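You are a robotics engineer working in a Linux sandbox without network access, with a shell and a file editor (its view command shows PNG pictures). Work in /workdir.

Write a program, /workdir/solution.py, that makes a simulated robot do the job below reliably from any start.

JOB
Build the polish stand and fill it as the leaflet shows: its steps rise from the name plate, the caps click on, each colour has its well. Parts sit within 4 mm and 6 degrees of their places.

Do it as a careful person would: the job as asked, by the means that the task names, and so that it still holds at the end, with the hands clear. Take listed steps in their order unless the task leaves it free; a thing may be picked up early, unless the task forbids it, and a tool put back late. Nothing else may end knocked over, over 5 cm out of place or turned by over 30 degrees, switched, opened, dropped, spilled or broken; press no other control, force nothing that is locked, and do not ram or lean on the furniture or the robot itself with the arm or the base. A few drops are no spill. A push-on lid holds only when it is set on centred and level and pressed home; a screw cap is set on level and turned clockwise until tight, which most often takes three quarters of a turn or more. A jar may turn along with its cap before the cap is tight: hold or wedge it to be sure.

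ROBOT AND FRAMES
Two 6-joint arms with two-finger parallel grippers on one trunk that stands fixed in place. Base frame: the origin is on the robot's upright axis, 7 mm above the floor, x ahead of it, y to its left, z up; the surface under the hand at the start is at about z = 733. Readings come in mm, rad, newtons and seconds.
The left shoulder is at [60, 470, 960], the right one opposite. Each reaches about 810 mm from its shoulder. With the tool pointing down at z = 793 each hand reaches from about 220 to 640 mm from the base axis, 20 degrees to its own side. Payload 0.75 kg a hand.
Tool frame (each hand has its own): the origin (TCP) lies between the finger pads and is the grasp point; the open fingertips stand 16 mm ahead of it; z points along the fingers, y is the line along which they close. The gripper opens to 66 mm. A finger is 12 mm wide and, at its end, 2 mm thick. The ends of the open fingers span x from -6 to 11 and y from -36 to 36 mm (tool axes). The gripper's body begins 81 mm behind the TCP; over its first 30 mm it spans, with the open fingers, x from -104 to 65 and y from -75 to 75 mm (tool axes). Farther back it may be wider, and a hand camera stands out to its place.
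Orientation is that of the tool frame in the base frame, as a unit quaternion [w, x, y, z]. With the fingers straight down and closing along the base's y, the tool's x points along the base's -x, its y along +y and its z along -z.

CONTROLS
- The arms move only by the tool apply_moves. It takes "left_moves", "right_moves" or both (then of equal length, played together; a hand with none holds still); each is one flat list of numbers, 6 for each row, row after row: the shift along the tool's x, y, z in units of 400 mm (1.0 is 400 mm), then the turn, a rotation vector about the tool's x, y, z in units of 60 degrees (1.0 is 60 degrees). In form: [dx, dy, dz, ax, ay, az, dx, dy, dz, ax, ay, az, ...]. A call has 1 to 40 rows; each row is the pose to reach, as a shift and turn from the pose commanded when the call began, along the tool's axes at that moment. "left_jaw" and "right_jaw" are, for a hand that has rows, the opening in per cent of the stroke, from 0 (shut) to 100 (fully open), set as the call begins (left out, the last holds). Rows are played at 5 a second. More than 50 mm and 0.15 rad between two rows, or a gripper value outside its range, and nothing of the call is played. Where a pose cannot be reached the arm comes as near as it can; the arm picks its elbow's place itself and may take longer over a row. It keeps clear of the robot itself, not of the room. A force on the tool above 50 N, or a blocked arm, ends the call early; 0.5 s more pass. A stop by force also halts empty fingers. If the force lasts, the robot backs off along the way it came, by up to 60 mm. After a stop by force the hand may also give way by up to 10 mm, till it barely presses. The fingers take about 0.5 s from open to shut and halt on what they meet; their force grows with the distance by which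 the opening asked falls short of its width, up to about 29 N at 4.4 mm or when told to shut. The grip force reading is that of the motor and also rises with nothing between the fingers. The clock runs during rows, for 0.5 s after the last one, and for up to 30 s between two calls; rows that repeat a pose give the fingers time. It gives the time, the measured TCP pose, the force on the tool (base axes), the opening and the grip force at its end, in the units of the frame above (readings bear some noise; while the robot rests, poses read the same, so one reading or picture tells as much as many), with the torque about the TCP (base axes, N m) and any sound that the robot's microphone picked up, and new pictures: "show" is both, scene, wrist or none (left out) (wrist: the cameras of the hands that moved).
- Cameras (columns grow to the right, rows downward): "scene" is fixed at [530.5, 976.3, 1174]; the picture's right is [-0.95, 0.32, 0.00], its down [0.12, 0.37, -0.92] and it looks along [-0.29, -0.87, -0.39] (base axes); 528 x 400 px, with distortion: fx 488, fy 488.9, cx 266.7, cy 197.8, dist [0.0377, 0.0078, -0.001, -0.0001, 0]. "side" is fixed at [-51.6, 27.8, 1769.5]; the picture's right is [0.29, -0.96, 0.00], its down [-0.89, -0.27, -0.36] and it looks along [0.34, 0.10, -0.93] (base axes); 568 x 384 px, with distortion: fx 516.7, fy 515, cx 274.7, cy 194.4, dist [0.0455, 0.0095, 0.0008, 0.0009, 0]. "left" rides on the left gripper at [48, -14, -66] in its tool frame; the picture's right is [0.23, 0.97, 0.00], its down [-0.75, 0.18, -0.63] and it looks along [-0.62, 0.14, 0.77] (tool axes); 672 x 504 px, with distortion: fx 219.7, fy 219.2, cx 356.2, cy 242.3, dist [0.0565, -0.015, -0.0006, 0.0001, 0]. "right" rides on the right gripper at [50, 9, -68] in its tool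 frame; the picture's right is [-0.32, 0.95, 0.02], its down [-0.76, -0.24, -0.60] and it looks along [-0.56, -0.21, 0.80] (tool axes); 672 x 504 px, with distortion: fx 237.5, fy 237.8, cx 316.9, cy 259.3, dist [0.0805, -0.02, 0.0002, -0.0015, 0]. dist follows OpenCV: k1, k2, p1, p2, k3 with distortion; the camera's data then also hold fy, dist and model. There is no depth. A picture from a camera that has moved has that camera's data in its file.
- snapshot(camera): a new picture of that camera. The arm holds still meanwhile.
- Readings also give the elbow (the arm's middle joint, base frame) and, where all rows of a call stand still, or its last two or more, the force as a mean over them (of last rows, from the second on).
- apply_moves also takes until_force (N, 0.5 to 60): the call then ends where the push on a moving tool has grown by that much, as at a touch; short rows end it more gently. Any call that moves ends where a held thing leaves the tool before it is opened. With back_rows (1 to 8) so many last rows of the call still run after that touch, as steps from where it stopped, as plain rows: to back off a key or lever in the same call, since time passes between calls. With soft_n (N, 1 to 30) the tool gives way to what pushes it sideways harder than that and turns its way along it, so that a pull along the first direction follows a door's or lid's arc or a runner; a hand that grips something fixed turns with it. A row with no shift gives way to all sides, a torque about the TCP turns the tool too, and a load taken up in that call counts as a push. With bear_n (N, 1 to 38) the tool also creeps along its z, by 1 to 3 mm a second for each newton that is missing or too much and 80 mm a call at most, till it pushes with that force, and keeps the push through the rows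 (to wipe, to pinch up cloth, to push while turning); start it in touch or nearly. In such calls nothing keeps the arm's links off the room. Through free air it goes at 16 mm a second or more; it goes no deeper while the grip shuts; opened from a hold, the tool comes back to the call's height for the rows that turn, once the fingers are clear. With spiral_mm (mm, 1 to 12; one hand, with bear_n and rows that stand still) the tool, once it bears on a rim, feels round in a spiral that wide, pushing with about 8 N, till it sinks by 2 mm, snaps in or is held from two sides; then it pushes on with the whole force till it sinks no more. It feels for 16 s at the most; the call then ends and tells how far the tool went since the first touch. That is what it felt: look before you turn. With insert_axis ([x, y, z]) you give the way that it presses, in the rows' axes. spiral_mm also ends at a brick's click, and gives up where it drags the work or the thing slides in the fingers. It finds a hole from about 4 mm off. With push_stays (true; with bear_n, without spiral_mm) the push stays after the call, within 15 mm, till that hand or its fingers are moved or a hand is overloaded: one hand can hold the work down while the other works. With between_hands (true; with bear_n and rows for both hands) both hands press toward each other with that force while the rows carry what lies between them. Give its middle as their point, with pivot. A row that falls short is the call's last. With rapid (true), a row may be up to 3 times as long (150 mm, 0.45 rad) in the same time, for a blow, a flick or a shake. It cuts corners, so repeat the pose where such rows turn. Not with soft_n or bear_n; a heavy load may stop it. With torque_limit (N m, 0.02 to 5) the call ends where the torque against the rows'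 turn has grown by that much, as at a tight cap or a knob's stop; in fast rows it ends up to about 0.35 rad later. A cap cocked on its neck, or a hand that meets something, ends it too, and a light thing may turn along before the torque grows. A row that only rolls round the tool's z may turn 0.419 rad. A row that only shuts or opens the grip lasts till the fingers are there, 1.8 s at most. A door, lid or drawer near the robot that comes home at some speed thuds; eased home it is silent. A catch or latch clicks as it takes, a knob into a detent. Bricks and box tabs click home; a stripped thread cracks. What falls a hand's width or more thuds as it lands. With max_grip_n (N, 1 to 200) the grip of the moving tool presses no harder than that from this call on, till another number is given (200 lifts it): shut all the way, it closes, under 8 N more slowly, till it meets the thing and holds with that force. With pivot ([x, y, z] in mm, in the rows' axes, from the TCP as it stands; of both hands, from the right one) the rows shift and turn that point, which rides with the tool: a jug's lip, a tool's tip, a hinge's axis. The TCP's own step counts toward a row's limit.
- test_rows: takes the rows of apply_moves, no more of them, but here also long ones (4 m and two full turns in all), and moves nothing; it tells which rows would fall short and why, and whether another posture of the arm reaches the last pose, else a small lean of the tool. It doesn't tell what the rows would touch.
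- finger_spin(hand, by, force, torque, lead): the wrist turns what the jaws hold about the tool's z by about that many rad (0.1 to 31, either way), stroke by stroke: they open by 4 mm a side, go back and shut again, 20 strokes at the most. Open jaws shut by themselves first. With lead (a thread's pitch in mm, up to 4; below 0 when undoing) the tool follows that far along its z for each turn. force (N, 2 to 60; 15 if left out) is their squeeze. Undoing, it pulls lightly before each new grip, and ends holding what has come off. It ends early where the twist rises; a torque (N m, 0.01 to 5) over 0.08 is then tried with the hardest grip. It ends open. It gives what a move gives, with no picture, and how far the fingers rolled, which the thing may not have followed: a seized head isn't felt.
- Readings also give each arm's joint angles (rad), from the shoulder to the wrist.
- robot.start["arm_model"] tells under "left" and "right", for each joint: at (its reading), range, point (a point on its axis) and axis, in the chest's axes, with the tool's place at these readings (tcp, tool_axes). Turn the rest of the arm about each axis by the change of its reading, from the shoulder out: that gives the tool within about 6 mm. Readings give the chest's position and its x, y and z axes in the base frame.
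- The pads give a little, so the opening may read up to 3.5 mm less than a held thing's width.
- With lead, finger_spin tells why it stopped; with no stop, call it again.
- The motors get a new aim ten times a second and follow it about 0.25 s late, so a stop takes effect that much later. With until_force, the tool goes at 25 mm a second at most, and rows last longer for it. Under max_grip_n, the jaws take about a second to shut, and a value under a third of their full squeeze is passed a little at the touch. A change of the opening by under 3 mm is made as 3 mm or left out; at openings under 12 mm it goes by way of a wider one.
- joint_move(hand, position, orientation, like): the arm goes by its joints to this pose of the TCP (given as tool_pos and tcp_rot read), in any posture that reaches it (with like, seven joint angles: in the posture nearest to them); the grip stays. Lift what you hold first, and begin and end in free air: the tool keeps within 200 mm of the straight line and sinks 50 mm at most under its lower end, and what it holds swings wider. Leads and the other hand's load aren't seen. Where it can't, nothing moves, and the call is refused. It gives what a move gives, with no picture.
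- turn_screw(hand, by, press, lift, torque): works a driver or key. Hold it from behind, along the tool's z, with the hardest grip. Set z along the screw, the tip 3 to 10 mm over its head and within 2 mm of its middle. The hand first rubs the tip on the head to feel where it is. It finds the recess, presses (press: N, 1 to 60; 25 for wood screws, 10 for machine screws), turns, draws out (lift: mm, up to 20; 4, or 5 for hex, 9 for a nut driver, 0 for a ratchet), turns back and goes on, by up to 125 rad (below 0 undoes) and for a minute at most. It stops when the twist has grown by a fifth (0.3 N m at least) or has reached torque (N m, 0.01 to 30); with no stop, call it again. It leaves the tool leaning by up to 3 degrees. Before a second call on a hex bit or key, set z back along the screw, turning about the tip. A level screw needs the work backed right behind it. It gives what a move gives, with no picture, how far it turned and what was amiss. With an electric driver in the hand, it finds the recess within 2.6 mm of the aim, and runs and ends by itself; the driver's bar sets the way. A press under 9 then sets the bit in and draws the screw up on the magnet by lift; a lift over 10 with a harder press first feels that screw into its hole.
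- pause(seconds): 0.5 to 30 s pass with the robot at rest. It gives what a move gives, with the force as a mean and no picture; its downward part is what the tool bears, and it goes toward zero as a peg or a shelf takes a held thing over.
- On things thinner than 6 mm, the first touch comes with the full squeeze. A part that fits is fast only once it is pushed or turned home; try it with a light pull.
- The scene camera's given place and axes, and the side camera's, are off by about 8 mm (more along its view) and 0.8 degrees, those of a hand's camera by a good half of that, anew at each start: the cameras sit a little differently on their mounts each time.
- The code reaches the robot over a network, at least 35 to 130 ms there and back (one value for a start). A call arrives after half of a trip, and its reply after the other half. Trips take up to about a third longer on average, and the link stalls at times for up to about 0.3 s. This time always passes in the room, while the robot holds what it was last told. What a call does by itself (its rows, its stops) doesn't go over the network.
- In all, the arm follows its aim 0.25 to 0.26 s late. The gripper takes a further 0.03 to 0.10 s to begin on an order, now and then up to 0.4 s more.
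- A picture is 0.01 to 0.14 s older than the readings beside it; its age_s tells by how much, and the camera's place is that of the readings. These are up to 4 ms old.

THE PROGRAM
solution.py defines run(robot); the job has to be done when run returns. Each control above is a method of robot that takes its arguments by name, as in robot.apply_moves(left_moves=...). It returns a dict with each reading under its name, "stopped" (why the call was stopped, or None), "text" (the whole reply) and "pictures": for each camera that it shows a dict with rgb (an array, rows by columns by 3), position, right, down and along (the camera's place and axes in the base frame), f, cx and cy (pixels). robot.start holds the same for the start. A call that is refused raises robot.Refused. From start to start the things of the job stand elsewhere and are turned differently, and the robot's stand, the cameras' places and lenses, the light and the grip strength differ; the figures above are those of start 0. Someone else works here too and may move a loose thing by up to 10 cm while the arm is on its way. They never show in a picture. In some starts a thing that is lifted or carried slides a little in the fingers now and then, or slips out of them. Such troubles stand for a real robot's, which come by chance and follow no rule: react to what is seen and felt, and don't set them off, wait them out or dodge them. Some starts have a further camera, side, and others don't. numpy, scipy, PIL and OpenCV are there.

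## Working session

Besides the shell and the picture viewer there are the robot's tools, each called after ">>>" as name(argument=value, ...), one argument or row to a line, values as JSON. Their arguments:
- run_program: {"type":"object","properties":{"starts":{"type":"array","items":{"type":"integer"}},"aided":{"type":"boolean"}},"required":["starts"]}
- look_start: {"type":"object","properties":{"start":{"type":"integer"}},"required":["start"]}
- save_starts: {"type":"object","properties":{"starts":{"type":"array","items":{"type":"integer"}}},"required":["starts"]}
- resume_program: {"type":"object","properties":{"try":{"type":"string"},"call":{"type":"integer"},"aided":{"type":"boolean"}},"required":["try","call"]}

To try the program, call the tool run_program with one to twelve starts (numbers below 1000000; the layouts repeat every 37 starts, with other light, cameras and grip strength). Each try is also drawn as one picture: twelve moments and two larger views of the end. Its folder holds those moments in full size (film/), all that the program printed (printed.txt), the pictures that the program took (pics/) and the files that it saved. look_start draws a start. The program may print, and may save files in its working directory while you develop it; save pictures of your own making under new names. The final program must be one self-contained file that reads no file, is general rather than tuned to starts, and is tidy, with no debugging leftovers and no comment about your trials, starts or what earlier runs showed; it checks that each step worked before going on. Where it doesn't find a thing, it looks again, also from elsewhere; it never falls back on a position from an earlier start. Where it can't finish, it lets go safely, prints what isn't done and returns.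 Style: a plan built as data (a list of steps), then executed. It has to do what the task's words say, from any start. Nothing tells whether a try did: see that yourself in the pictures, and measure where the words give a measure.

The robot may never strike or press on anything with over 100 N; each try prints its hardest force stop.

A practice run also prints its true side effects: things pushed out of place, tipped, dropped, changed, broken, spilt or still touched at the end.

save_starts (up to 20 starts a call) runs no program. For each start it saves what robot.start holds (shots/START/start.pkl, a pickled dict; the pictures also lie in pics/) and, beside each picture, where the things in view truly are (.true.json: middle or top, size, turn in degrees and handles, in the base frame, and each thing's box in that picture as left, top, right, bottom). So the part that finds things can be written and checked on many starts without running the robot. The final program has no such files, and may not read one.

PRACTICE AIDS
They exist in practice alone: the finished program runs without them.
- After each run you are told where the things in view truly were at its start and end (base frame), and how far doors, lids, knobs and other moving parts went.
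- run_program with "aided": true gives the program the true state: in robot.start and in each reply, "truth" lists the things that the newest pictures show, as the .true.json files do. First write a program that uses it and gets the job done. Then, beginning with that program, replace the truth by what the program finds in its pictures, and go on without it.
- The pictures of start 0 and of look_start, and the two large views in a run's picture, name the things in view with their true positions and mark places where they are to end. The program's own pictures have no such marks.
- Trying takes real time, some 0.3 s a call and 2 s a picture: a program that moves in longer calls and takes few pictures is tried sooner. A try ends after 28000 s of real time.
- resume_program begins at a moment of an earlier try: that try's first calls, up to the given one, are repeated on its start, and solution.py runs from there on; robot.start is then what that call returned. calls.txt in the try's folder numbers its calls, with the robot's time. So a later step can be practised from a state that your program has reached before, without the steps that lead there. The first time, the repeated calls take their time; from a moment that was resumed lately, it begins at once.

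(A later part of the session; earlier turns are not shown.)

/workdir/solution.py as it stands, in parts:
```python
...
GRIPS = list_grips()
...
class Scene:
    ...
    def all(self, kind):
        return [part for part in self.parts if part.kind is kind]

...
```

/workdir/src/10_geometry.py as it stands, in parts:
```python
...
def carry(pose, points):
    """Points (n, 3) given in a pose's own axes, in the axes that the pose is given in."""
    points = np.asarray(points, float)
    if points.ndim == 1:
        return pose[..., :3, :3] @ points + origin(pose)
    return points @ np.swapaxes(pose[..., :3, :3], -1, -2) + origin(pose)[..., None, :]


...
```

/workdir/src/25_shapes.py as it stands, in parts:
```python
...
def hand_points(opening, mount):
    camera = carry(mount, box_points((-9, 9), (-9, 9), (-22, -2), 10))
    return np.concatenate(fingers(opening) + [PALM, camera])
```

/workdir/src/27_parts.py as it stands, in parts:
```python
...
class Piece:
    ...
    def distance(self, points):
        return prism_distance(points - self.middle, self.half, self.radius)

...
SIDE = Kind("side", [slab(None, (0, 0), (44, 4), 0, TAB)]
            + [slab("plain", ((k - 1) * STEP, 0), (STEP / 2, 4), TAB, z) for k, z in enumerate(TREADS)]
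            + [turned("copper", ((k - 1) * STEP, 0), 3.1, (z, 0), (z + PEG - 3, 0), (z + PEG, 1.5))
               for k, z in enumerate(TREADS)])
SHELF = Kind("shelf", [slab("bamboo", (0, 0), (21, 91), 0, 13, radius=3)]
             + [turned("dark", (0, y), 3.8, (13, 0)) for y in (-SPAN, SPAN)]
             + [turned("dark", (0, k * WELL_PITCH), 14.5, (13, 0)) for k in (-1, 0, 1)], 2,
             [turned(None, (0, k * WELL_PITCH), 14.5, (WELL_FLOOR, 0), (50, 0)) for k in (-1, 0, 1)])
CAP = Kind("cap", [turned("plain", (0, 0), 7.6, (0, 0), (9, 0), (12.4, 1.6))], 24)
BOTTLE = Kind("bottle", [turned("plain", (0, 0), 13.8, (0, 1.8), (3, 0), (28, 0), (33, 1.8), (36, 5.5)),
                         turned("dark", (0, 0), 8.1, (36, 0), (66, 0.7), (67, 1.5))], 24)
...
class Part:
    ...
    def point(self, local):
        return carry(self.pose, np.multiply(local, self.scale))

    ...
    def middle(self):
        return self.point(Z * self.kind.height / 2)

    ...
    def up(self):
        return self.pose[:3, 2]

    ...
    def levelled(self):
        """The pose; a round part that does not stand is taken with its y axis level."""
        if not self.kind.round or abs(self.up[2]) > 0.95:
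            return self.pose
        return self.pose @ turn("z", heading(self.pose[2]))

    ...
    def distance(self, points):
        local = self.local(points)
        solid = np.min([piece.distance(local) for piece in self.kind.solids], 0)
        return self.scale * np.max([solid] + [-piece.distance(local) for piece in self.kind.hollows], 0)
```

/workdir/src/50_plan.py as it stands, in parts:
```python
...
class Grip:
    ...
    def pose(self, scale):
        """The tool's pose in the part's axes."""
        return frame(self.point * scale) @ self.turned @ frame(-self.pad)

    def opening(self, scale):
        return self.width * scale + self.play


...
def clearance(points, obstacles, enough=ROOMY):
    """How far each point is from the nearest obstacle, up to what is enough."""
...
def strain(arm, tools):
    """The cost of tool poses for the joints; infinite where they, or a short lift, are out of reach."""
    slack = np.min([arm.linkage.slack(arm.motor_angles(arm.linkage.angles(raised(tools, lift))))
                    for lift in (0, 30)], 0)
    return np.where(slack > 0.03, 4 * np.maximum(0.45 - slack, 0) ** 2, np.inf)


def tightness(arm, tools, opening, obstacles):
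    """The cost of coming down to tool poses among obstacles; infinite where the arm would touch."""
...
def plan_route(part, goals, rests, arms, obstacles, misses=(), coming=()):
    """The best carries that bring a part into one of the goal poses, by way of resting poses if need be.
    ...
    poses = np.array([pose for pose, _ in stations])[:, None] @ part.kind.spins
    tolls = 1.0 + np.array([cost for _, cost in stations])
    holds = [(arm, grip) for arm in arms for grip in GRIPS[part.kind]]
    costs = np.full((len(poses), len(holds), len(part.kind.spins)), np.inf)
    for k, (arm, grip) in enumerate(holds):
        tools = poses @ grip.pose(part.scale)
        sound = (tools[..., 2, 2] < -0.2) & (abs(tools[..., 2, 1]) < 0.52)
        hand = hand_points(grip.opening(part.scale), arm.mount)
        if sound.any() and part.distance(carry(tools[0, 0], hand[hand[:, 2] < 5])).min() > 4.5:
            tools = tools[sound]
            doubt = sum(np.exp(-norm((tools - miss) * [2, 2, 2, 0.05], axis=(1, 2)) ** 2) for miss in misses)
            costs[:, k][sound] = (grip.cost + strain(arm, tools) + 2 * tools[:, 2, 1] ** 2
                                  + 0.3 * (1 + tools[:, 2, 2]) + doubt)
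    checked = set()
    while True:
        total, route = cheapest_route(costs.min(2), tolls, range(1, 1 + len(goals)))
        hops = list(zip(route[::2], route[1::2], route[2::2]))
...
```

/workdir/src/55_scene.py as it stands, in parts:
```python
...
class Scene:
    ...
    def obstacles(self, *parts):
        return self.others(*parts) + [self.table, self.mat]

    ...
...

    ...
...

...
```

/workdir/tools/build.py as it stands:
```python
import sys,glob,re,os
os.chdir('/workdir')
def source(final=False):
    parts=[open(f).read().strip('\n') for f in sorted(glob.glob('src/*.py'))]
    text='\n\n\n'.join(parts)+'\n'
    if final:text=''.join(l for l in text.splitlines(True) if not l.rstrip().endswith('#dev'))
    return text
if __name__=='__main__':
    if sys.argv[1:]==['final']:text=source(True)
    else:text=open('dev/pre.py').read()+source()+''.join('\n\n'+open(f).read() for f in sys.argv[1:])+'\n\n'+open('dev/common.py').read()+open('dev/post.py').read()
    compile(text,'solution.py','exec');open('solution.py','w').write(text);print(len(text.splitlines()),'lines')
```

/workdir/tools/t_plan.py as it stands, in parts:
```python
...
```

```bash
CAP_SEATS = [Seat(f"{flank} cap of the {shelf.name}", CAP, shelf.point + (0, y, SHELF.height),
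                  PEG - SHELF.height, shelf) for shelf in SHELF_SEATS for flank, y in FLANKS]
BOTTLE_SEATS = [Seat(f"{column} bottle of the {shelf.name}", BOTTLE, shelf.point + (0, y, WELL_FLOOR),
                     SHELF.height - WELL_FLOOR, shelf, 3 * row + k)
                for row, shelf in enumerate(SHELF_SEATS[::-1]) for k, (column, y) in enumerate(COLUMNS)]
SEATS = SIDE_SEATS + SHELF_SEATS + CAP_SEATS + BOTTLE_SEATS

RESTING = (4, 4, 0.8, 0.01, 0.01, 0.08)
SLIDING = (3, 3, 0.7, 0.002, 0.002, 0.02)
STEADY = (0.8, 0.8, 0.4, 0.002, 0.002, 0.006)


class Scene:
    """The base with its surroundings, the parts, and which of them are in their seats."""

    def __init__(self, base, mat, leaflet):
        self.base, self.mat, self.leaflet, self.level = base, mat, leaflet, base.pose
        self.table = Part(TABLE, mat.pose, mat.scale)
        self.fixtures = [base, leaflet, Part(RACK, mat.pose, mat.scale), Part(PLATFORM, np.eye(4))]
        self.parts, self.seated = [], {}

    def others(self, *parts):
        """All that stands on the table and the mat, but for these parts."""
        return [other for other in self.fixtures + self.parts if other not in parts]

    def obstacles(self, *parts):
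        return self.others(*parts) + [self.table, self.mat]

    def all(self, kind):
        return [part for part in self.parts if part.kind is kind]

    def loose(self, *kinds):
        return [part for kind in kinds for part in self.all(kind) if part not in self.seated.values()]

    def missing(self, kind):
        return sum(seat.kind is kind for seat in SEATS) - len(self.all(kind))

    def pose_of(self, seat):
        if seat.bearer in self.seated:
            return self.seated[seat.bearer].pose @ frame((seat.point - seat.bearer.point) * self.base.scale)
        return self.base.pose @ frame(seat.point * self.base.scale)

    def stand(self, seats):
        """The base and the parts of some seats as one thing."""
        pieces = BASE.pieces + [piece.shifted(seat.point) for seat in seats for piece in seat.kind.pieces]
        return Part(Kind("stand", pieces), self.base.pose, self.base.scale)

    def still_to_come(self):
        return [Part(seat.kind, self.pose_of(seat), self.base.scale) for seat in SEATS if seat not in self.seated]

    def move_stand(self, pose):
        self.base.pose = pose
        for seat, part in self.seated.items():
            part.pose = pose @ frame(seat.point * self.base.scale)

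    def track_stand(self, views):
        """The stand slides easily: see where it is now. Tells whether it was found."""
        slid = inverse(self.level) @ self.base.pose
        seats = [seat for seat in self.seated if not seat.kind.round]
        stand = self.stand(seats).at(self.level @ frame(origin(slid) * [1, 1, 0]) @ turn("z", heading(slid[:3, 0])))
        others = self.others(self.base, *(self.seated[seat] for seat in seats))
        for reaches in ((4, 2), (12, 6, 3, 2)):
            found = fit(stand, views, np.multiply(SLIDING, reaches[0] / 4), reaches, others=others)
            print("    stand", between(self.base.pose, found.pose) * DEG, "%.2f" % found.support, found.seen)  #dev
            if found.support > 0.45 or found.seen < 25:
                self.move_stand(found.pose)
                return True
        return False

    def refit(self, part, views, play, reaches=(4, 2)):
        """Bring a part's pose up to date; tells whether the part is there."""
        found = fit(part, views, play, reaches, others=self.others(part))
        print("    refit", part.kind.name, between(part.pose, found.pose) * DEG, "%.2f" % found.support, found.seen)  #dev
        if found.support > 0.3:
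            part.pose = found.pose
        return found.support > 0.3 or found.seen < 12

    def update(self, views):
        """Forget the parts that are not where they were, and look for all that are missing."""
        if not self.track_stand(nearest_views(views, self.base.middle, 5)):
            base = find_base(views)
            if base:
                self.move_stand(base.pose @ turn("z", np.pi * (base.pose[:3, 0] @ self.base.pose[:3, 0] < 0)))
        frame_parts = [part for seat, part in self.seated.items() if not seat.kind.round]
        self.parts = [part for part in self.parts if part in frame_parts
                      or self.refit(part, nearest_views(views, part.middle, 5), RESTING)]
        self.seated = {seat: part for seat, part in self.seated.items() if part in self.parts}
        for kind in (SHELF, BOTTLE, SIDE, CAP):
            self.parts += find_parts(kind, self.missing(kind), views, self.mat, self.others())
        for bottle in self.all(BOTTLE):
            if np.isnan(bottle.tint[0]):
                bottle.tint = bottle_tint(views, bottle, self.others(bottle))

    def rests(self, part, coming=()):
        """Free poses on the mat or the bare base where a part can be put down, with their costs."""
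        kind, scale = part.kind, part.scale
        if kind.round:
            lying = frame((-kind.height / 2 * scale, 0, kind.pieces[0].radius * scale)) @ turn("y", np.pi / 2)
            stances = np.r_[[np.eye(4)], turn("z", np.arange(8) * np.pi / 4) @ lying]
        else:
            stances = turn("z", np.arange(12 // len(kind.spins)) * np.pi / 6)
        grounds = [(self.mat, combinations(np.arange(-140, 90, 20), np.arange(-300, 301, 20), [0]))]
        if kind is SIDE:
            grounds.append((self.base, combinations([0], [-40, -20, 0, 20, 40], [BASE.height])))
        body, found = kind.box * scale, []
        for ground, places in grounds:
            poses = (ground.pose @ frame(places * scale))[:, None] @ stances
            points = carry(poses, body if kind.round else body[body[:, 2] < 30])
            top = ground.kind.pieces[0]
            rim = (top.half - abs(ground.local(points) - top.middle))[..., :2].min((2, 3))
            room = np.minimum(clearance(points, self.others(part, ground) + list(coming), 40).min(2), 2 * rim + 8)
            for stance in range(len(stances)):
                taken = []
                for k in np.argsort(-room[:, stance], kind="stable"):
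                    if room[k, stance] > 10 and all(norm(places[k] - other) > top.half[1] / 5 for other in taken):
                        taken.append(places[k])
                        found.append((poses[k, stance], 4 / room[k, stance] + norm(places[k]) / 2000))
        return found
E
cat > src/60_worker.py <<'E'
# ---------------------------------------------------------------- handling parts

IN_JAWS = (2, 0.4, 2, 0.005, 0.05, 0.01)
SETTLING = (3, 3, 3, 0.05, 0.05, 0.05)
PRESSES = (8, 13, 18, 23, 28, 34, 40)


class Hands:
    """Both arms, one at work at a time, and the scene that they work in."""

    def __init__(self, robot):
        self.arms = [Arm(robot, name) for name in ("left", "right")]
        self.scene, self.spot, self.misses = None, None, []

    def travel(self, arm, goal, **options):
        """Go up, across and down to a pose, as low as the things on the table allow."""
        for other in self.arms:
            if other is not arm and goal is not arm.park and not other.parked:
                self.travel(other, other.park)
        if arm.astray:
            arm.hold()
        body = hand_points(max(arm.opening, options.get("opening", 0)), arm.mount)[::2]
        if arm.load:
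            body = np.r_[body, arm.load.at(arm.held).point(arm.load.kind.box)]
        start, ways = arm.tool, []
        for height in max(start[2, 3], goal[2, 3]) + np.array([0, 30, 60, 100, 150, 200]):
            up = arm.path(start, raised(start, height - start[2, 3]))
            down = arm.path(raised(goal, height - goal[2, 3]), goal)
            across = np.linspace(up[-1], down[0], 40)
            links = arm.linkage.links(across)
            points = np.concatenate([carry(links[-1], body), carry(links[2], FOREARM)], 1)
            room = clearance(points, self.scene.obstacles(arm.load)).min()
            ways.append((room - height / 30, np.r_[up, across, down]))
            if room >= ROOMY:
                break
        arm.follow(max(ways, key=lambda way: way[0])[1], **options)

    def look_from(self, tools, arms=None):
        """Take a picture from the easiest of some tool poses, or from above them; gives none or one view."""
        lifts = np.repeat([0, 30, 60], len(tools))
        choice = easiest(arms or self.arms, raised(np.concatenate([tools] * 3), lifts - ROOMY), STROKE,
                         self.scene.obstacles(), lifts / 60)
        if not choice:
            return []
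        self.travel(choice[0], raised(choice[1], ROOMY), opening=STROKE, look=True)
        return [choice[0].view]

    def look_about(self, point, distance=150):
        """Pictures of a point from all the sides that can be reached."""
        return [view for yaw in range(-150, 180, 60) for view in self.look_from(np.concatenate(
            [pointing(point, yaw, tilt, np.arange(0, 360, 45)) @ frame(-distance * Z) for tilt in (30, 45)]))]

    def refit_load(self, arm):
        """See how the part sits in the fingers."""
        part, tool = arm.load, arm.view.tool
        found = fit(part.at(tool @ arm.held), [arm.view], IN_JAWS, (6, 3, 1.5), tool @ frame(FINGERTIPS - 8 * Z))
        print("    load", between(arm.held, inverse(tool) @ found.pose) * DEG, "%.2f" % found.support, found.seen)  #dev
        part.pose, arm.held = found.pose, inverse(tool) @ found.pose

    def take(self, part, hop):
        arm, grip, part.pose, self.spot = hop.arm, hop.grip, hop.start, part.middle
        hold, views = grip.pose(part.scale), []
        rise = part.point(part.kind.corners)[:, 2].max() - part.point(grip.point)[2]
        self.travel(arm, backed(part.pose @ hold, rise + 32), opening=grip.opening(part.scale), look=True)
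        for height in (rise + 12, 7):
            views.append(arm.view)
            if not self.scene.refit(part, views[-1:], RESTING, (6, 2)):
                raise Trouble(f"the {part.kind.name} is not where it was")
            arm.line(backed(part.pose @ hold, height), pace=8, look=height > rise + 10)
        arm.line(part.pose @ hold, pace=3)
        self.misses.append(part.pose @ hold)
        if norm(between(arm.tool, part.pose @ hold)[:3]) > 5.5:
            raise Trouble(f"the fingers did not get round the {part.kind.name}")
        arm.stay(3, opening=0)
        print("    closed", arm.opening, between(part.pose @ hold, arm.tool) * DEG)  #dev
        if abs(arm.opening + 1.5 - grip.width * part.scale) > 4:
            arm.stay(2, opening=grip.opening(part.scale))
            raise Trouble(f"the fingers missed the {part.kind.name}")
        held = inverse(arm.tool) @ part.pose @ frame(grip.point * part.scale)
        held = swing(held, held[:3, :3] @ hold[:3, 1], Y)
        held[1, 3] = 0
        arm.load, arm.grip, arm.held = part, grip, held @ frame(-grip.point * part.scale)
        arm.line(raised(arm.tool, 30), pace=8)
        self.misses.pop()

    def release(self, arm, expected):
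        """Let go and draw back. Tells whether the part is seen near where it is expected or was let go."""
        part, self.spot = arm.load, origin(arm.tool)
        part.pose = arm.tool @ arm.held
        arm.ease()
        arm.load = None
        arm.stay(2, opening=arm.grip.opening(part.scale), look=True)
        views = [arm.view]
        rise = part.point(part.kind.corners)[:, 2].max() - carry(arm.tool, FINGERTIPS)[2]
        arm.line(backed(arm.tool, rise + 22), pace=10, look=True)
        found = max((fit(guess, views + [arm.view], SETTLING, (4, 2), others=self.scene.others(part))
                     for guess in (part.at(expected), part)), key=lambda guess: guess.support)
        print("    let go", between(expected, part.pose) * DEG, "seen", between(expected, found.pose) * DEG, "%.2f" % found.support, found.seen)  #dev
        part.pose = found.pose
        return found.support > 0.3

    def set_down(self, arm, pose):
        part = arm.load
        self.travel(arm, raised(pose, 25) @ inverse(arm.held), look=True)
        self.refit_load(arm)
        for height, pace in ((6, 6), (-1.5, 2)):
            arm.line(raised(pose, height) @ inverse(arm.held), pace=pace)
        if not self.release(arm, pose):
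            raise Trouble(f"the {part.kind.name} did not stay where it was put")

    def sight(self, arm, seat):
        """The seat's pose as the newest picture shows it."""
        if arm.load:
            self.refit_load(arm)
        if not self.scene.track_stand([arm.view]):
            raise Trouble("the stand is not where it was")
        if seat.bearer:
            self.scene.refit(self.scene.seated[seat.bearer], [arm.view], STEADY, (2,))
        return self.scene.pose_of(seat)

    def insert(self, arm, seat, pose):
        """Lower the held part into its seat, stirring more each time that it is held up at the entry."""
        def over(height):
            return raised(pose, height) @ inverse(arm.held)

        def way_left():
            return arm.tool[2, 3] - over(0)[2, 3]

        part, scene = arm.load, self.scene
        spin, entry = inverse(scene.pose_of(seat)) @ pose, seat.entry * part.scale
        inside = 0.55 * entry - 2.3
        self.travel(arm, over(entry + 25), look=True)
        pose, self.spot = self.sight(arm, seat) @ spin, origin(pose)
        for stir in (1, 1.5, 2, 2.5, 3):
            arm.line(over(entry + 8), pace=6, look=True)
            pose = self.sight(arm, seat) @ spin
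            arm.line(over(entry + 2), pace=3)
            print("    above", between(pose, arm.tool @ arm.held) * DEG)  #dev
            arm.line(over(inside), pace=0.4, stir=stir)
            print("    in %.1f" % inside, between(pose, arm.tool @ arm.held) * DEG, arm.force)  #dev
            if way_left() < inside + 3:
                break
            arm.line(raised(arm.tool, entry + 16 - way_left()), pace=6)
        else:
            raise Trouble(f"the {part.kind.name} does not go in")
        if part.kind is not CAP:
            arm.line(raised(arm.tool, -way_left() - 2), pace=1.5, stir=0.5)
        seen = self.release(arm, pose)
        if not (seen and scene.track_stand([arm.view]) and part.sits_at(scene.pose_of(seat), 4, 0.09)):
            raise Trouble(f"the {part.kind.name} does not sit right")

    def press_home(self, seat):
        """Press a cap with the shut fingertips, harder and harder, till it snaps."""
        cap = self.scene.seated[seat]
        top, self.spot = Z * (CAP.height + 2) * cap.scale, cap.middle
        stances = combinations([np.degrees(heading(cap.middle - arm.linkage.shoulder)) for arm in self.arms],
                               (0, 10, 20, 30, 40), range(0, 360, 30))
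        turns = pointing((0, 0, 0), *stances.T)
        corners = carry(turns, FINGERTIPS + combinations((-6, 6), (-2, 2), [0]))
        low = np.exp(-2 * (corners[..., 2:] - corners[..., 2:].min(1, keepdims=True)))
        point = origin(self.scene.pose_of(seat)) + top
        choice = easiest(self.arms, frame(point - (corners * low).sum(1) / low.sum(1)) @ turns, 0,
                         self.scene.obstacles(cap), 4 * awkward(stances[:, 1]) + 4 * turns[:, 2, 1] ** 2)
        if not choice:
            raise Trouble("the cap is out of reach")
        arm, tool = choice
        self.travel(arm, raised(tool, 22), opening=0, look=True)
        tool = frame(origin(self.sight(arm, seat)) + top - point) @ tool
        for _ in range(3):
            arm.line(raised(tool, 10), pace=6)
            arm.line(raised(tool, 1), pace=3)
            if norm(between(tool, arm.tool)[:2]) < 1.3:
                break
        print(arm.robot.n, "   press", arm.name, tool[:3, 2], between(tool, arm.tool) * DEG)  #dev
        aim = tool
        for force in PRESSES:
            drift = carry(arm.tool, FINGERTIPS) - carry(tool, FINGERTIPS)
            if "snap" in arm.sounds or drift[2] < -8:
                break
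            aim = frame(drift * [-0.5, -0.5, 0]) @ aim
            arm.push(aim, force)
            print("    push", force, carry(arm.tool, FINGERTIPS) - carry(tool, FINGERTIPS), arm.force)  #dev
        arm.ease()
        arm.line(raised(arm.tool, 20), pace=5)
        if "snap" not in arm.sounds.split("pop")[-1]:
            raise Trouble("the cap did not click")

    def carry_out(self, route, seat=None):
        """Make a route's first carry; tells whether that was its last."""
        hop, last = route.hops[0], len(route.hops) == 1
        print(hop.arm.robot.n, "HOP", desc(route.part), "%.1f" % route.cost, " | ".join(map(hd, route.hops)))  #dev
        self.take(route.part, hop)
        if last and seat:
            self.insert(hop.arm, seat, hop.end)
        else:
            self.set_down(hop.arm, hop.end)
        return last

    def free_hands(self):
        """Put down whatever is held, at a free place near by."""
        for arm in self.arms:
            part = arm.load
            if part:
                arm.stay(2)
                if arm.opening < arm.grip.width * part.scale / 3:
                    arm.load, self.spot = None, origin(arm.tool) * [1, 1, 0] + Z * self.scene.base.middle[2]
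                    self.scene.parts.remove(part)
                    continue
                poses, costs = map(np.array, zip(*self.scene.rests(part)))
                tools = (poses[:, None] @ part.kind.spins[::3]).reshape(-1, 4, 4) @ inverse(arm.held)
                costs = np.repeat(costs, len(tools) // len(poses)) + norm(between(arm.tool, tools)[:, 3:5], axis=1)
                near = np.argsort(costs + strain(arm, tools))[:60]
                choice = easiest([arm], tools[near], arm.grip.opening(part.scale), self.scene.obstacles(part),
                                 costs[near])
                self.set_down(arm, (choice[1] if choice else tools[near[0]]) @ arm.held)
E
cat > src/70_job.py <<'E'
# ---------------------------------------------------------------- the steps of the job

# Where the left hand looks round from (x, y, z, yaw, tilt, spin); the right one mirrors it.
SURVEY = [(370, 470, 940, 90, 45, 0), (480, 390, 950, -80, -10, 155), (460, 540, 940, -20, 40, 150),
          (260, 200, 970, -90, 25, -100), (420, 150, 960, -130, 40, -115), (270, -80, 950, -95, 10, -90),
          (360, 140, 940, -105, -25, -45), (220, 380, 950, 50, 40, 130), (240, 420, 990, 10, 40, 100),
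          (470, -20, 1010, -50, 40, 130), (470, -50, 930, -10, 45, -180), (480, 170, 960, 15, 35, -145),
          (480, 320, 950, 20, 25, -150), (480, 400, 1010, -45, 20, 110), (470, 460, 950, 75, -35, -175),
          (360, 620, 1010, 25, 40, 95), (440, 620, 940, 25, -25, 65), (260, 620, 1010, 120, 5, 135)]


class Worker(Hands):
    """Does the steps. Each one checks its own result and raises Trouble where that is amiss."""

    def __init__(self, robot):
        super().__init__(robot)
        self.calibration = Calibration(self.arms)
        self.random = np.random.default_rng(0)
        self.views, self.chart, self.done, self.rounds = [], None, set(), 0

    def survey_poses(self, arm):
        """The poses to look round from; from the second round on they are varied."""
        change = self.random.uniform((-30, -40, 0, -15, -8, -20), (0, 40, 20, 15, 8, 20), (len(SURVEY), 6))
        rows = (SURVEY + change * (self.rounds > 0)) * ([1, arm.outward] * 3)
        return pointing(rows[:, :3], *rows.T[3:])

    def get_bearings(self):
        """Look round, calibrate the arms by what they see, and find the base and the leaflet."""
        for arm in self.arms:
            arm.hold()
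            arm.line(raised(arm.tool, arm.park[2, 3] - arm.tool[2, 3]))
            arm.sweep(arm.park)
        for arm in self.arms:
            for pose in self.survey_poses(arm):
                arm.sweep(pose, look=True)
                self.views.append(arm.view)
                self.calibration.add(arm.view)
            arm.sweep(arm.park)
            arm.white = white_of(self.views[-len(SURVEY):])
        self.rounds += 1
        self.calibration.solve([0.08, 0.04, 0.02, 0.01, 0.005, 0.003, 0.002, 0.002, 0.002])
        base = find_base(self.views)
        if not base:
            raise Trouble("the base is not to be seen")
        mat = Part(MAT, base.pose @ turn("z", np.pi * (base.pose[0, 0] < 0)), base.scale)
        leaflet = find_leaflet(self.calibration, mat.lowest)
        if not leaflet:
            raise Trouble("the leaflet is not to be seen")
        self.scene = Scene(with_plate_found(base.at(mat.pose), self.views), mat, leaflet)
        self.scene.fixtures += find_parts(BASIN, 1, self.views, mat, [base])
        self.calibration = None

    def take_stock(self):
        """Look where the hands last were, and all round if parts are still missing then."""
        self.free_hands()
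        views, self.views = self.views or self.look_about(self.spot), []
        self.scene.update(views)
        if any(self.scene.missing(seat.kind) for seat in SEATS):
            views += [view for arm in self.arms for pose in self.survey_poses(arm)
                      for view in self.look_from(pose @ turn("z", np.radians([0, -25, 25])), [arm])]
            self.scene.update(views)
        self.done -= {step for step in self.done if step.seat and step.seat not in self.scene.seated}
        print(self.arms[0].robot.n, "STOCK", len(views), [self.scene.missing(k) for k in GRIPS]); self.last_views = views; dump_state(self, f"state_{self.arms[0].robot.n}.pkl"); self.last_views = None  #dev

    def route_aside(self, part, coming):
        """The route to a place where the part stands upright and will be easy to take."""
        rests, goals = self.scene.rests(part, coming), []
        for pose, cost in rests:
            if pose[2, 2] > 0.9:
                reach = min(norm((origin(pose) - arm.linkage.shoulder)[:2]) for arm in self.arms)
                goals.append((pose, cost + max(reach - 540, 0) / 60))
        return plan_route(part, goals, rests, self.arms, self.scene.obstacles(part), self.misses, coming)

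    def put_aside(self, part, coming):
        """Tells whether the part could be moved."""
        for _ in range(4):
            route = self.route_aside(part, coming)
            if not route.hops or self.carry_out(route):
                return bool(route.hops)
        raise Trouble(f"the {part.kind.name} cannot be set upright")

    def make_room(self, parts):
        """Put one loose neighbour of some parts aside; tells whether there was one to move."""
        def gap(other):
            return clearance(other.point(other.kind.box), parts, 90).min()

        near = [other for other in self.scene.loose(BOTTLE, SHELF, CAP) if other not in parts and gap(other) < 90]
        return any(self.put_aside(other, self.scene.still_to_come() + [other.at(other.pose)])
                   for other in sorted(near, key=lambda other: gap(other) - other.kind.height))

    def lay_out(self):
        """Stand fallen bottles up, and fetch the parts that the stand would touch or cut off."""
        def effort(part, extra):
            return plan_route(part, [(part.levelled(), 0)], [], self.arms, scene.obstacles(part) + extra).cost

        scene, coming = self.scene, self.scene.still_to_come()
        waiting = [part for part in scene.loose(BOTTLE, CAP, SHELF)
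                   if (part.kind is BOTTLE and part.up[2] < 0.9)
                   or clearance(part.point(part.kind.box), coming).min() < 12
                   or 4 < (later := effort(part, coming)) and later > effort(part, []) + 1]
        while part := next((part for part in waiting if self.put_aside(part, coming)), None):
            waiting.remove(part)
        for part in waiting:
            print("   stuck", desc(part))  #dev
            for _ in range(2):
                if not self.make_room([part]) or self.put_aside(part, coming):
                    break

    def read_chart(self):
        leaflet = self.scene.leaflet
        chart = leaflet.pose @ frame(np.r_[CHART, 0])
        facing = np.degrees(heading(-leaflet.up))
        views = [view for aside in (-25, 0, 25) for view in self.look_from(np.concatenate(
            [pointing(origin(chart), facing + aside, tilt, np.arange(0, 360, 45)) @ frame(-distance * Z)
             for tilt in (35, 50) for distance in (110, 160)]))]
        found = fit(leaflet, views, (3, 3, 0.5, 0, 0, 0.01), axes=chart, others=self.scene.parts)
        self.chart = chart_tints(views, found, self.scene.parts)
        print("   chart", len(views), "%.2f" % found.support, between(leaflet.pose, found.pose) * DEG); self.chart_view = views[:1]  #dev
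        if found.support < 0.3 or np.isnan(self.chart[:, 0]).sum() > 1:
            raise Trouble("the chart cannot be read")

    def candidates(self, seat):
        loose = self.scene.loose(seat.kind)
        if seat.kind is BOTTLE:
            bottles = self.scene.all(BOTTLE)
            number = match_tints(self.chart, np.array([bottle.tint for bottle in bottles])).get(seat.well)
            loose = [bottle for k, bottle in enumerate(bottles) if k == number and bottle in loose]
        if not loose:
            raise Trouble("it is not to be found")
        return loose

    def install(self, seat):
        scene = self.scene
        for _ in range(7):
            parts, pose = self.candidates(seat), scene.pose_of(seat)
            for part in parts:
                if part.sits_at(pose, 4, 0.09):
                    scene.seated[seat] = part
                    return scene.move_stand(scene.base.pose)
            route = min((plan_route(part, [(pose, 0)], scene.rests(part), self.arms, scene.obstacles(part), self.misses)
                         for part in parts), key=lambda route: route.cost)
            if route.hops:
                self.carry_out(route, seat)
            elif not self.make_room([parts[0], parts[0].at(pose)]):
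                break
        raise Trouble("there is no way to get it there")

    def inspect(self):
        """Look the finished stand over; what is amiss counts as not done."""
        self.spot = self.scene.base.point(70 * Z)
        self.take_stock()

    def withdraw(self):
        if self.scene:
            self.free_hands()
            for arm in self.arms:
                if not arm.parked:
                    self.travel(arm, arm.park, opening=STROKE)


Step = namedtuple("Step", "name action seat", defaults=[None])
STOCK = Step("find the parts", Worker.take_stock)
PLAN = [
    Step("find the base and the leaflet", Worker.get_bearings),
    STOCK,
    Step("lay the parts out", Worker.lay_out),
    Step("read the chart", Worker.read_chart),
    *[Step(f"fit the {seat.name}", Worker.install, seat) for seat in SIDE_SEATS + SHELF_SEATS],
    *[Step(f"{verb} the {seat.name}", action, seat) for seat in CAP_SEATS
      for verb, action in (("put on", Worker.install), ("click on", Worker.press_home))],
    *[Step(f"put in the {seat.name}", Worker.install, seat) for seat in BOTTLE_SEATS],
    Step("look the stand over", Worker.inspect),
]
MOST_TRIES = 6


def attempt(robot, name, action, *arguments):
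    try:
        action(*arguments)
        return True
    except (Trouble, robot.Refused) as trouble:
        print(robot.n, "TROUBLE", end=" ")  #dev
        print(f"{name}: {trouble}")
        return False


def run(robot):
    worker, tries = Worker(robot), Counter()
    robot.worker = worker  #dev
    while steps := [step for step in PLAN if step not in worker.done]:
        step = steps[0]
        tries[step] += 1
        if tries[step] > MOST_TRIES:
            break
        print(robot.n, "STEP", step.name, "cpu %.0f" % time.process_time())  #dev
        for arm in worker.arms:
            arm.sounds = ""
        if attempt(robot, step.name, step.action, worker, *[step.seat] * bool(step.seat)):
            worker.done.add(step)
            tries.pop(STOCK, None)
        else:
            worker.done.discard(STOCK)
    for _ in range(3):
        if attempt(robot, "withdraw", worker.withdraw):
            break
    for step in steps:
        print("not done:", step.name)
E
cat >> dev/common.py <<'E'
def hd(h):return f"{h.arm.name[0]} g{h.grip.point.round().astype(int)} w{h.grip.width:.0f} t{np.degrees(np.arccos(-(h.start@h.grip.turned)[2,2])):.0f}>{np.degrees(np.arccos(-(h.end@h.grip.turned)[2,2])):.0f} {origin(h.end).round().astype(int)}{'' if h.end[2,2]>.9 else 'L'}"
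E
cat > dev/post.py <<'E'
cv2.setNumThreads(1)
np.set_printoptions(precision=1,suppress=True,linewidth=200,floatmode='fixed')
class Recorder:
    def __init__(s,robot):
        s.robot=robot;s.start=robot.start;s.Refused=robot.Refused;s.file=open('calls.pkl','wb');s.n=0;s.worker=None;s.dump('start',{},robot.start)
    def dump(s,name,kw,r):
        r=dict(r);r['pictures']={c:{k:v for k,v in p.items() if k!='rgb'} for c,p in r.get('pictures',{}).items()}
        pickle.dump((name,kw,r),s.file);s.file.flush()
    def __getattr__(s,name):
        if name.startswith('__'):raise AttributeError(name)
        def call(**kw):
            try:r=getattr(s.robot,name)(**kw)
            except s.Refused as e:print('REFUSED',name,e);raise
            s.n+=1;s.dump(name,kw,r);s.last=r;return r
        return call
_run=run
def run(robot):
    out=sys.stdout;sys.stdout=open('out.txt','w',buffering=1);R=Recorder(robot)
    try:_run(R)
    except Exception:traceback.print_exc(file=sys.stdout);print('CRASH',traceback.format_exc()[-300:],file=out)
    finally:
        import resource
        if R.worker:dump_state(R.worker,'state_end.pkl')
        print('cpu %.0f mem %d'%(time.process_time(),resource.getrusage(0).ru_maxrss/1024));sys.stdout=out
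        L=open('out.txt').read().splitlines();print(sum('TROUBLE' in l for l in L),'troubles;',next((l for l in L if l.startswith('not done')),'ALL DONE'),L[-1])
E
cat >> src/36_chart.py <<'E'


def with_plate_found(base, views):
    """The base, turned round if the face at its -x is plainly without the coloured name plate."""
    def face(ys):
        points = combinations([-BASE.pieces[0].half[0]], ys, (4, 7, 10))
        return tint([view for view in views if unit(base.local(view.eye) - points[0])[0] < -0.15],
                    base.point(points), [])

    contrast = face(np.linspace(-35, 35, 15)) - face((-70, -60, -50, 50, 60, 70))
    print("   plate", contrast * 100)  #dev
    return base.at(base.pose @ turn("z", np.pi * (norm(contrast[:2]) < 0.05)))
E
cat > tools/t_plan.py <<'E'
"""whole job offline: moves are taken as done"""
from data import *
import env,builtins
def scene_of(s):
    F=found(s);b=F['base'][0];S=Scene(b,Part(MAT,b.pose,b.scale),F['leaflet'][0]);S.fixtures+=F['basin'];S.parts=F['shelf']+F['side']+F['bottle']+F['cap'];return S
def worker_of(s):
    if s.isdigit():w=Worker.__new__(Worker);w.arms=load(int(s))[0];w.scene=scene_of(int(s))
    else:w=load_state(sorted(glob.glob(f'runs/{s}/state_*.pkl'),key=os.path.getmtime)[0])
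    w.misses=[];return w
if __name__=='__main__':
  for s in sys.argv[1:] or map(str,STARTS):
    w=worker_of(s);T0=time.time();n=0;name='lay'
    def carry_out(route,seat=None):
        global n;n+=1;h=route.hops[0]
        if route.cost>LIM+2*(name=='lay'):print(s,name,route.part.kind.name,route.part.middle[:2].round(),'%.1f'%route.cost,' | '.join(map(hd,route.hops)))
        route.part.pose=h.end;return len(route.hops)==1
    LIM=float(os.environ.get('LIM',3.5));w.carry_out=carry_out;w.candidates=lambda seat:w.scene.loose(seat.kind)[:1 if seat.kind is BOTTLE else 9]
    w.lay_out();m=n;T1=time.time()
    for seat in SEATS:
        name=seat.name
        try:w.install(seat)
        except Trouble as e:p=w.candidates(seat)[0];print(s,name,'FAIL',desc(p));p.pose=w.scene.pose_of(seat);w.scene.seated[seat]=p
    print(s,'hops',m,n-m,'%.0fs %.0fs'%(T1-T0,time.time()-T1))
E
./py - <<'E'
from data import *
for s in STARTS:
    A,V,C=load(s);with_plate_found(found(s)['base'][0],V)
E
./py tools/t_plan.py 1 5 19 30
```

```text
   plate [17.84 -5.42 -6.99]
   plate [15.06 -5.65 -7.82]
   plate [16.68 -4.47 -6.47]
   plate [21.19 -6.82 -7.82]
   plate [17.34 -7.27 -6.34]
   plate [ 18.35  -2.87 -10.02]
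   plate [18.32 -6.09 -9.97]
   plate [14.94 -3.04 -8.54]
   plate [18.57 -4.02 -6.04]
   plate [16.34 -5.39 -6.77]
   plate [17.45 -6.77 -6.38]
   plate [16.38 -5.59 -5.33]
1 left bottle of the top shelf bottle [624. -23.] 4.1 r g[ 0  0 51] w16 t45>45 [392  73 751] | l g[ 0  0 55] w16 t0>0 [546 174 844]
1 hops 2 22 2s 6s
5 top shelf FAIL shelf [545.3 345.4 756.9] yaw 18.4 tilt 21.5 s 0.971 sup 0.77 n 1135
5 hops 2 20 5s 8s
19 lay bottle [685. -67.] 9.3 r g[ 0  0 17] w28 t51>47 [ 515 -151  765]L | r g[ 0  0 17] w28 t0>0 [484 -69 765]L | r g[ 0  0 51] w16 t45>45 [451 -72 751]
19 hops 9 20 6s 5s
30 middle shelf shelf [337. -99.] 3.5 r g[ 0 25  6] w42 t15>15 [350 110 752] | l g[0 0 6] w42 t0>0 [472 100 814]
30 top shelf FAIL shelf [594.7 293.8 757.7] yaw -5.3 tilt 23.2 s 1.012 sup 0.77 n 1113
30 hops 2 24 3s 8s
```

```bash
cd /workdir && ./py - <<'E'
from t_plan import *
for s in('5','30'):
    w=worker_of(s);S=w.scene;p=max(S.all(SHELF),key=lambda p:p.middle[0]);a=w.arms[0]
    O=[o for o in S.obstacles(p) if o.kind is not SIDE]
    for g in GRIPS[SHELF]:
        if g.width!=13 and not(g.point[1]==50 and g.point[2]==9):continue
        for sp in SHELF.spins:
            T=(p.pose@sp@g.pose(p.scale))[None];h=hand_points(g.opening(p.scale),a.mount)
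            st=strain(a,T)[0]
            if np.isfinite(st) and -T[0,2,2]>.88:print(s,g.width,T[0,:3,2],T[0,:3,0],'own %.1f'%p.distance(carry(T[0],h[h[:,2]<5])).min(),'%.1f'%p.distance(carry(T[0],h)).min(),'strain %.1f'%st,[(o.kind.name,round(t,1)) for o in O if (t:=float(tightness(a,T,g.opening(p.scale),[o])[0]))>0])
E
```

```text
5 13 [ 0.38  0.13 -0.92] [0.87 0.29 0.4 ] own -2.2 -2.2 strain 0.0 []
5 13 [ 0.14  0.05 -0.99] [0.94 0.31 0.15] own 1.0 1.0 strain 0.0 []
5 42 [-0.25 -0.36 -0.9 ] [ 0.39 -0.89  0.24] own 6.8 6.0 strain 0.0 [('leaflet', inf)]
5 13 [-0.11 -0.03 -0.99] [ 0.94  0.31 -0.11] own 3.7 1.3 strain 0.0 []
5 42 [-0.35 -0.11 -0.93] [ 0.32 -0.95 -0.  ] own 7.6 6.0 strain 0.1 [('leaflet', inf)]
5 42 [-0.35 -0.11 -0.93] [-0.32  0.95  0.  ] own 7.6 6.0 strain 0.7 [('leaflet', inf)]
5 13 [-0.35 -0.11 -0.93] [-0.88 -0.29  0.37] own 5.6 1.3 strain 0.2 [('leaflet', inf)]
5 13 [-0.35 -0.11 -0.93] [ 0.88  0.29 -0.37] own 5.6 1.3 strain 0.3 [('leaflet', inf)]
5 42 [-0.42  0.14 -0.9 ] [ 0.21 -0.95 -0.24] own 7.0 6.0 strain 0.3 [('leaflet', inf)]
5 42 [-0.25 -0.36 -0.9 ] [-0.39  0.89 -0.24] own 7.0 6.0 strain 0.2 [('leaflet', inf)]
5 13 [-0.11 -0.03 -0.99] [-0.94 -0.31  0.11] own 4.2 1.3 strain 0.0 [('leaflet', inf)]
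5 13 [ 0.14  0.05 -0.99] [-0.94 -0.31 -0.15] own 2.1 1.3 strain 0.0 []
5 13 [ 0.38  0.13 -0.92] [-0.87 -0.29 -0.4 ] own -0.7 -0.7 strain 0.1 []
5 13 [ 0.38  0.13 -0.92] [-0.87 -0.29 -0.4 ] own -0.7 -0.7 strain 0.0 []
5 13 [ 0.14  0.05 -0.99] [-0.94 -0.31 -0.15] own 2.1 1.3 strain 0.0 []
5 42 [-0.25 -0.36 -0.9 ] [-0.39  0.89 -0.24] own 7.0 6.0 strain 0.0 [('leaflet', inf)]
5 13 [-0.11 -0.03 -0.99] [-0.94 -0.31  0.11] own 4.2 1.3 strain 0.0 [('leaflet', inf)]
5 42 [-0.35 -0.11 -0.93] [-0.32  0.95  0.  ] own 7.6 6.0 strain 0.1 [('leaflet', inf)]
5 42 [-0.35 -0.11 -0.93] [ 0.32 -0.95 -0.  ] own 7.6 6.0 strain 0.6 [('leaflet', inf)]
5 13 [-0.35 -0.11 -0.93] [ 0.88  0.29 -0.37] own 5.6 1.3 strain 0.2 [('leaflet', inf)]
5 13 [-0.35 -0.11 -0.93] [-0.88 -0.29  0.37] own 5.6 1.3 strain 0.4 [('leaflet', inf)]
5 42 [-0.42  0.14 -0.9 ] [-0.21  0.95  0.24] own 6.8 6.0 strain 0.3 [('leaflet', inf)]
5 42 [-0.25 -0.36 -0.9 ] [ 0.39 -0.89  0.24] own 6.8 6.0 strain 0.2 [('leaflet', inf)]
5 13 [-0.11 -0.03 -0.99] [ 0.94  0.31 -0.11] own 3.7 1.3 strain 0.0 []
5 13 [ 0.14  0.05 -0.99] [0.94 0.31 0.15] own 1.0 1.0 strain 0.0 []
5 13 [ 0.38  0.13 -0.92] [0.87 0.29 0.4 ] own -2.2 -2.2 strain 0.1 []
30 13 [ 0.37 -0.04 -0.93] [ 0.92 -0.08  0.37] own -2.3 -2.3 strain 0.0 []
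30 13 [ 0.12 -0.01 -0.99] [ 0.99 -0.09  0.12] own 0.9 0.9 strain 0.2 []
30 13 [-0.14  0.01 -0.99] [ 0.99 -0.09 -0.14] own 3.6 1.6 strain 0.6 []
30 13 [-0.14  0.01 -0.99] [-0.99  0.09  0.14] own 4.1 1.6 strain 0.6 []
30 13 [ 0.12 -0.01 -0.99] [-0.99  0.09 -0.12] own 1.9 1.6 strain 0.0 []
30 13 [ 0.37 -0.04 -0.93] [-0.92  0.08 -0.37] own -0.9 -0.9 strain 0.0 []
30 13 [ 0.37 -0.04 -0.93] [-0.92  0.08 -0.37] own -0.9 -0.9 strain 0.0 []
30 13 [ 0.12 -0.01 -0.99] [-0.99  0.09 -0.12] own 1.9 1.6 strain 0.1 []
30 13 [-0.14  0.01 -0.99] [ 0.99 -0.09 -0.14] own 3.6 1.6 strain 0.4 []
30 13 [ 0.12 -0.01 -0.99] [ 0.99 -0.09  0.12] own 0.9 0.9 strain 0.4 []
30 13 [ 0.37 -0.04 -0.93] [ 0.92 -0.08  0.37] own -2.3 -2.3 strain 0.1 []
```

```bash
cd /workdir && sed -i 's/< 5\])).min() > 4.5/< 5])).min() > 3.4/' src/50_plan.py && ./py tools/t_plan.py 5 30 2 8 12 17 & cd /workdir; sleep 1; ./py tools/t_plan.py 23 24 27 29; wait; python tools/build.py
```

```text
23 hops 7 21 4s 5s
24 left cap of the top shelf FAIL cap [575.8 -19.5 755.5] yaw 2.0 tilt 0.3 s 1.040 sup 0.64 n 130
24 hops 2 21 2s 6s
27 hops 5 23 3s 6s
29 lay bottle [597. -24.] 5.7 r g[ 0  0 17] w28 t31>30 [ 443 -193  772]L | r g[ 0  0 50] w16 t30>60 [ 466 -218  758]
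29 right cap of the top shelf cap [601. 302.] 3.7 l g[0 0 6] w15 t45>44 [338 339 765]L | l g[0 0 6] w15 t31>60 [500  -9 863]
29 left cap of the top shelf cap [493. 426.] 4.5 l g[0 0 6] w15 t30>60 [406 388 764]L | l g[0 0 6] w15 t30>59 [506 148 862]
29 hops 6 22 4s 17s
5 hops 2 20 3s 6s
30 hops 2 21 3s 6s
2 left cap of the top shelf FAIL cap [587.  -31.9 760. ] yaw 4.7 tilt 0.1 s 1.024 sup 0.73 n 130
2 hops 2 21 2s 6s
8 top shelf shelf [ 634. -121.] 4.4 r g[ 0 25  9] w42 t45>45 [569 -20 835]
8 hops 1 23 1s 6s
12 lay bottle [646.  44.] 6.6 l g[ 0  0 17] w28 t40>33 [609 380 779]L | l g[ 0  0 17] w28 t30>60 [504 337 765]
12 lay cap [629. 101.] 6.5 l g[0 0 6] w15 t31>60 [489 385 773]L | l g[0 0 6] w15 t0>0 [590 344 773]L | l g[0 0 6] w15 t45>45 [415 245 764]
12 hops 8 21 7s 6s
17 lay bottle [588. -48.] 6.7 r g[ 0  0 17] w28 t30>0 [461 -94 759]L | r g[ 0  0 50] w16 t30>60 [ 378 -171  746]
17 left cap of the top shelf cap [617. 402.] 4.9 l g[0 0 6] w15 t45>45 [353 307 755]L | l g[0 0 6] w15 t30>60 [513 195 849]
17 hops 6 21 4s 15s
1893 lines
```

```bash
cd /workdir && cat > tools/ed.py <<'E'
def sub(f,a,b,n=1):
    f=__import__('glob').glob(f'/workdir/src/{f}*')[0] if isinstance(f,int) else f
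    s=open(f).read();assert a in s,(f,a);open(f,'w').write(s.replace(a,b,n))
def cut(f,a,b,new):
    """replace from the start of a up to the start of b (None = end)"""
    f=__import__('glob').glob(f'/workdir/src/{f}*')[0] if isinstance(f,int) else f
    s=open(f).read();i=s.index(a);j=len(s) if b is None else s.index(b,i+1);open(f,'w').write(s[:i]+new+s[j:])
E
./py - <<'E'
from ed import *
cut(70,'    def lay_out(self)','        while part := next','''    def misplaced(self, part, coming):
        """Whether a part is a fallen bottle, or lies where the coming parts would touch it or cut it off."""
        now, later = (plan_route(part, [(part.levelled(), 0)], [], self.arms,
                                 self.scene.obstacles(*self.scene.parts) + more).cost for more in ([], coming))
        return (part.kind is BOTTLE and part.up[2] < 0.9 or later > max(now + 1, 4)
                or clearance(part.point(part.kind.box), coming).min() < 12)

    def lay_out(self):
        coming = self.scene.still_to_come()
        waiting = [part for part in self.scene.loose(BOTTLE, CAP, SHELF) if self.misplaced(part, coming)]
''')
E
./py tools/t_plan.py 24 2; python tools/build.py
```

```text
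24 left cap of the top shelf FAIL cap [575.8 -19.5 755.5] yaw 2.0 tilt 0.3 s 1.040 sup 0.64 n 130
24 hops 2 21 2s 6s
2 left cap of the top shelf FAIL cap [587.  -31.9 760. ] yaw 4.7 tilt 0.1 s 1.024 sup 0.73 n 130
2 hops 2 21 2s 6s
1893 lines
```

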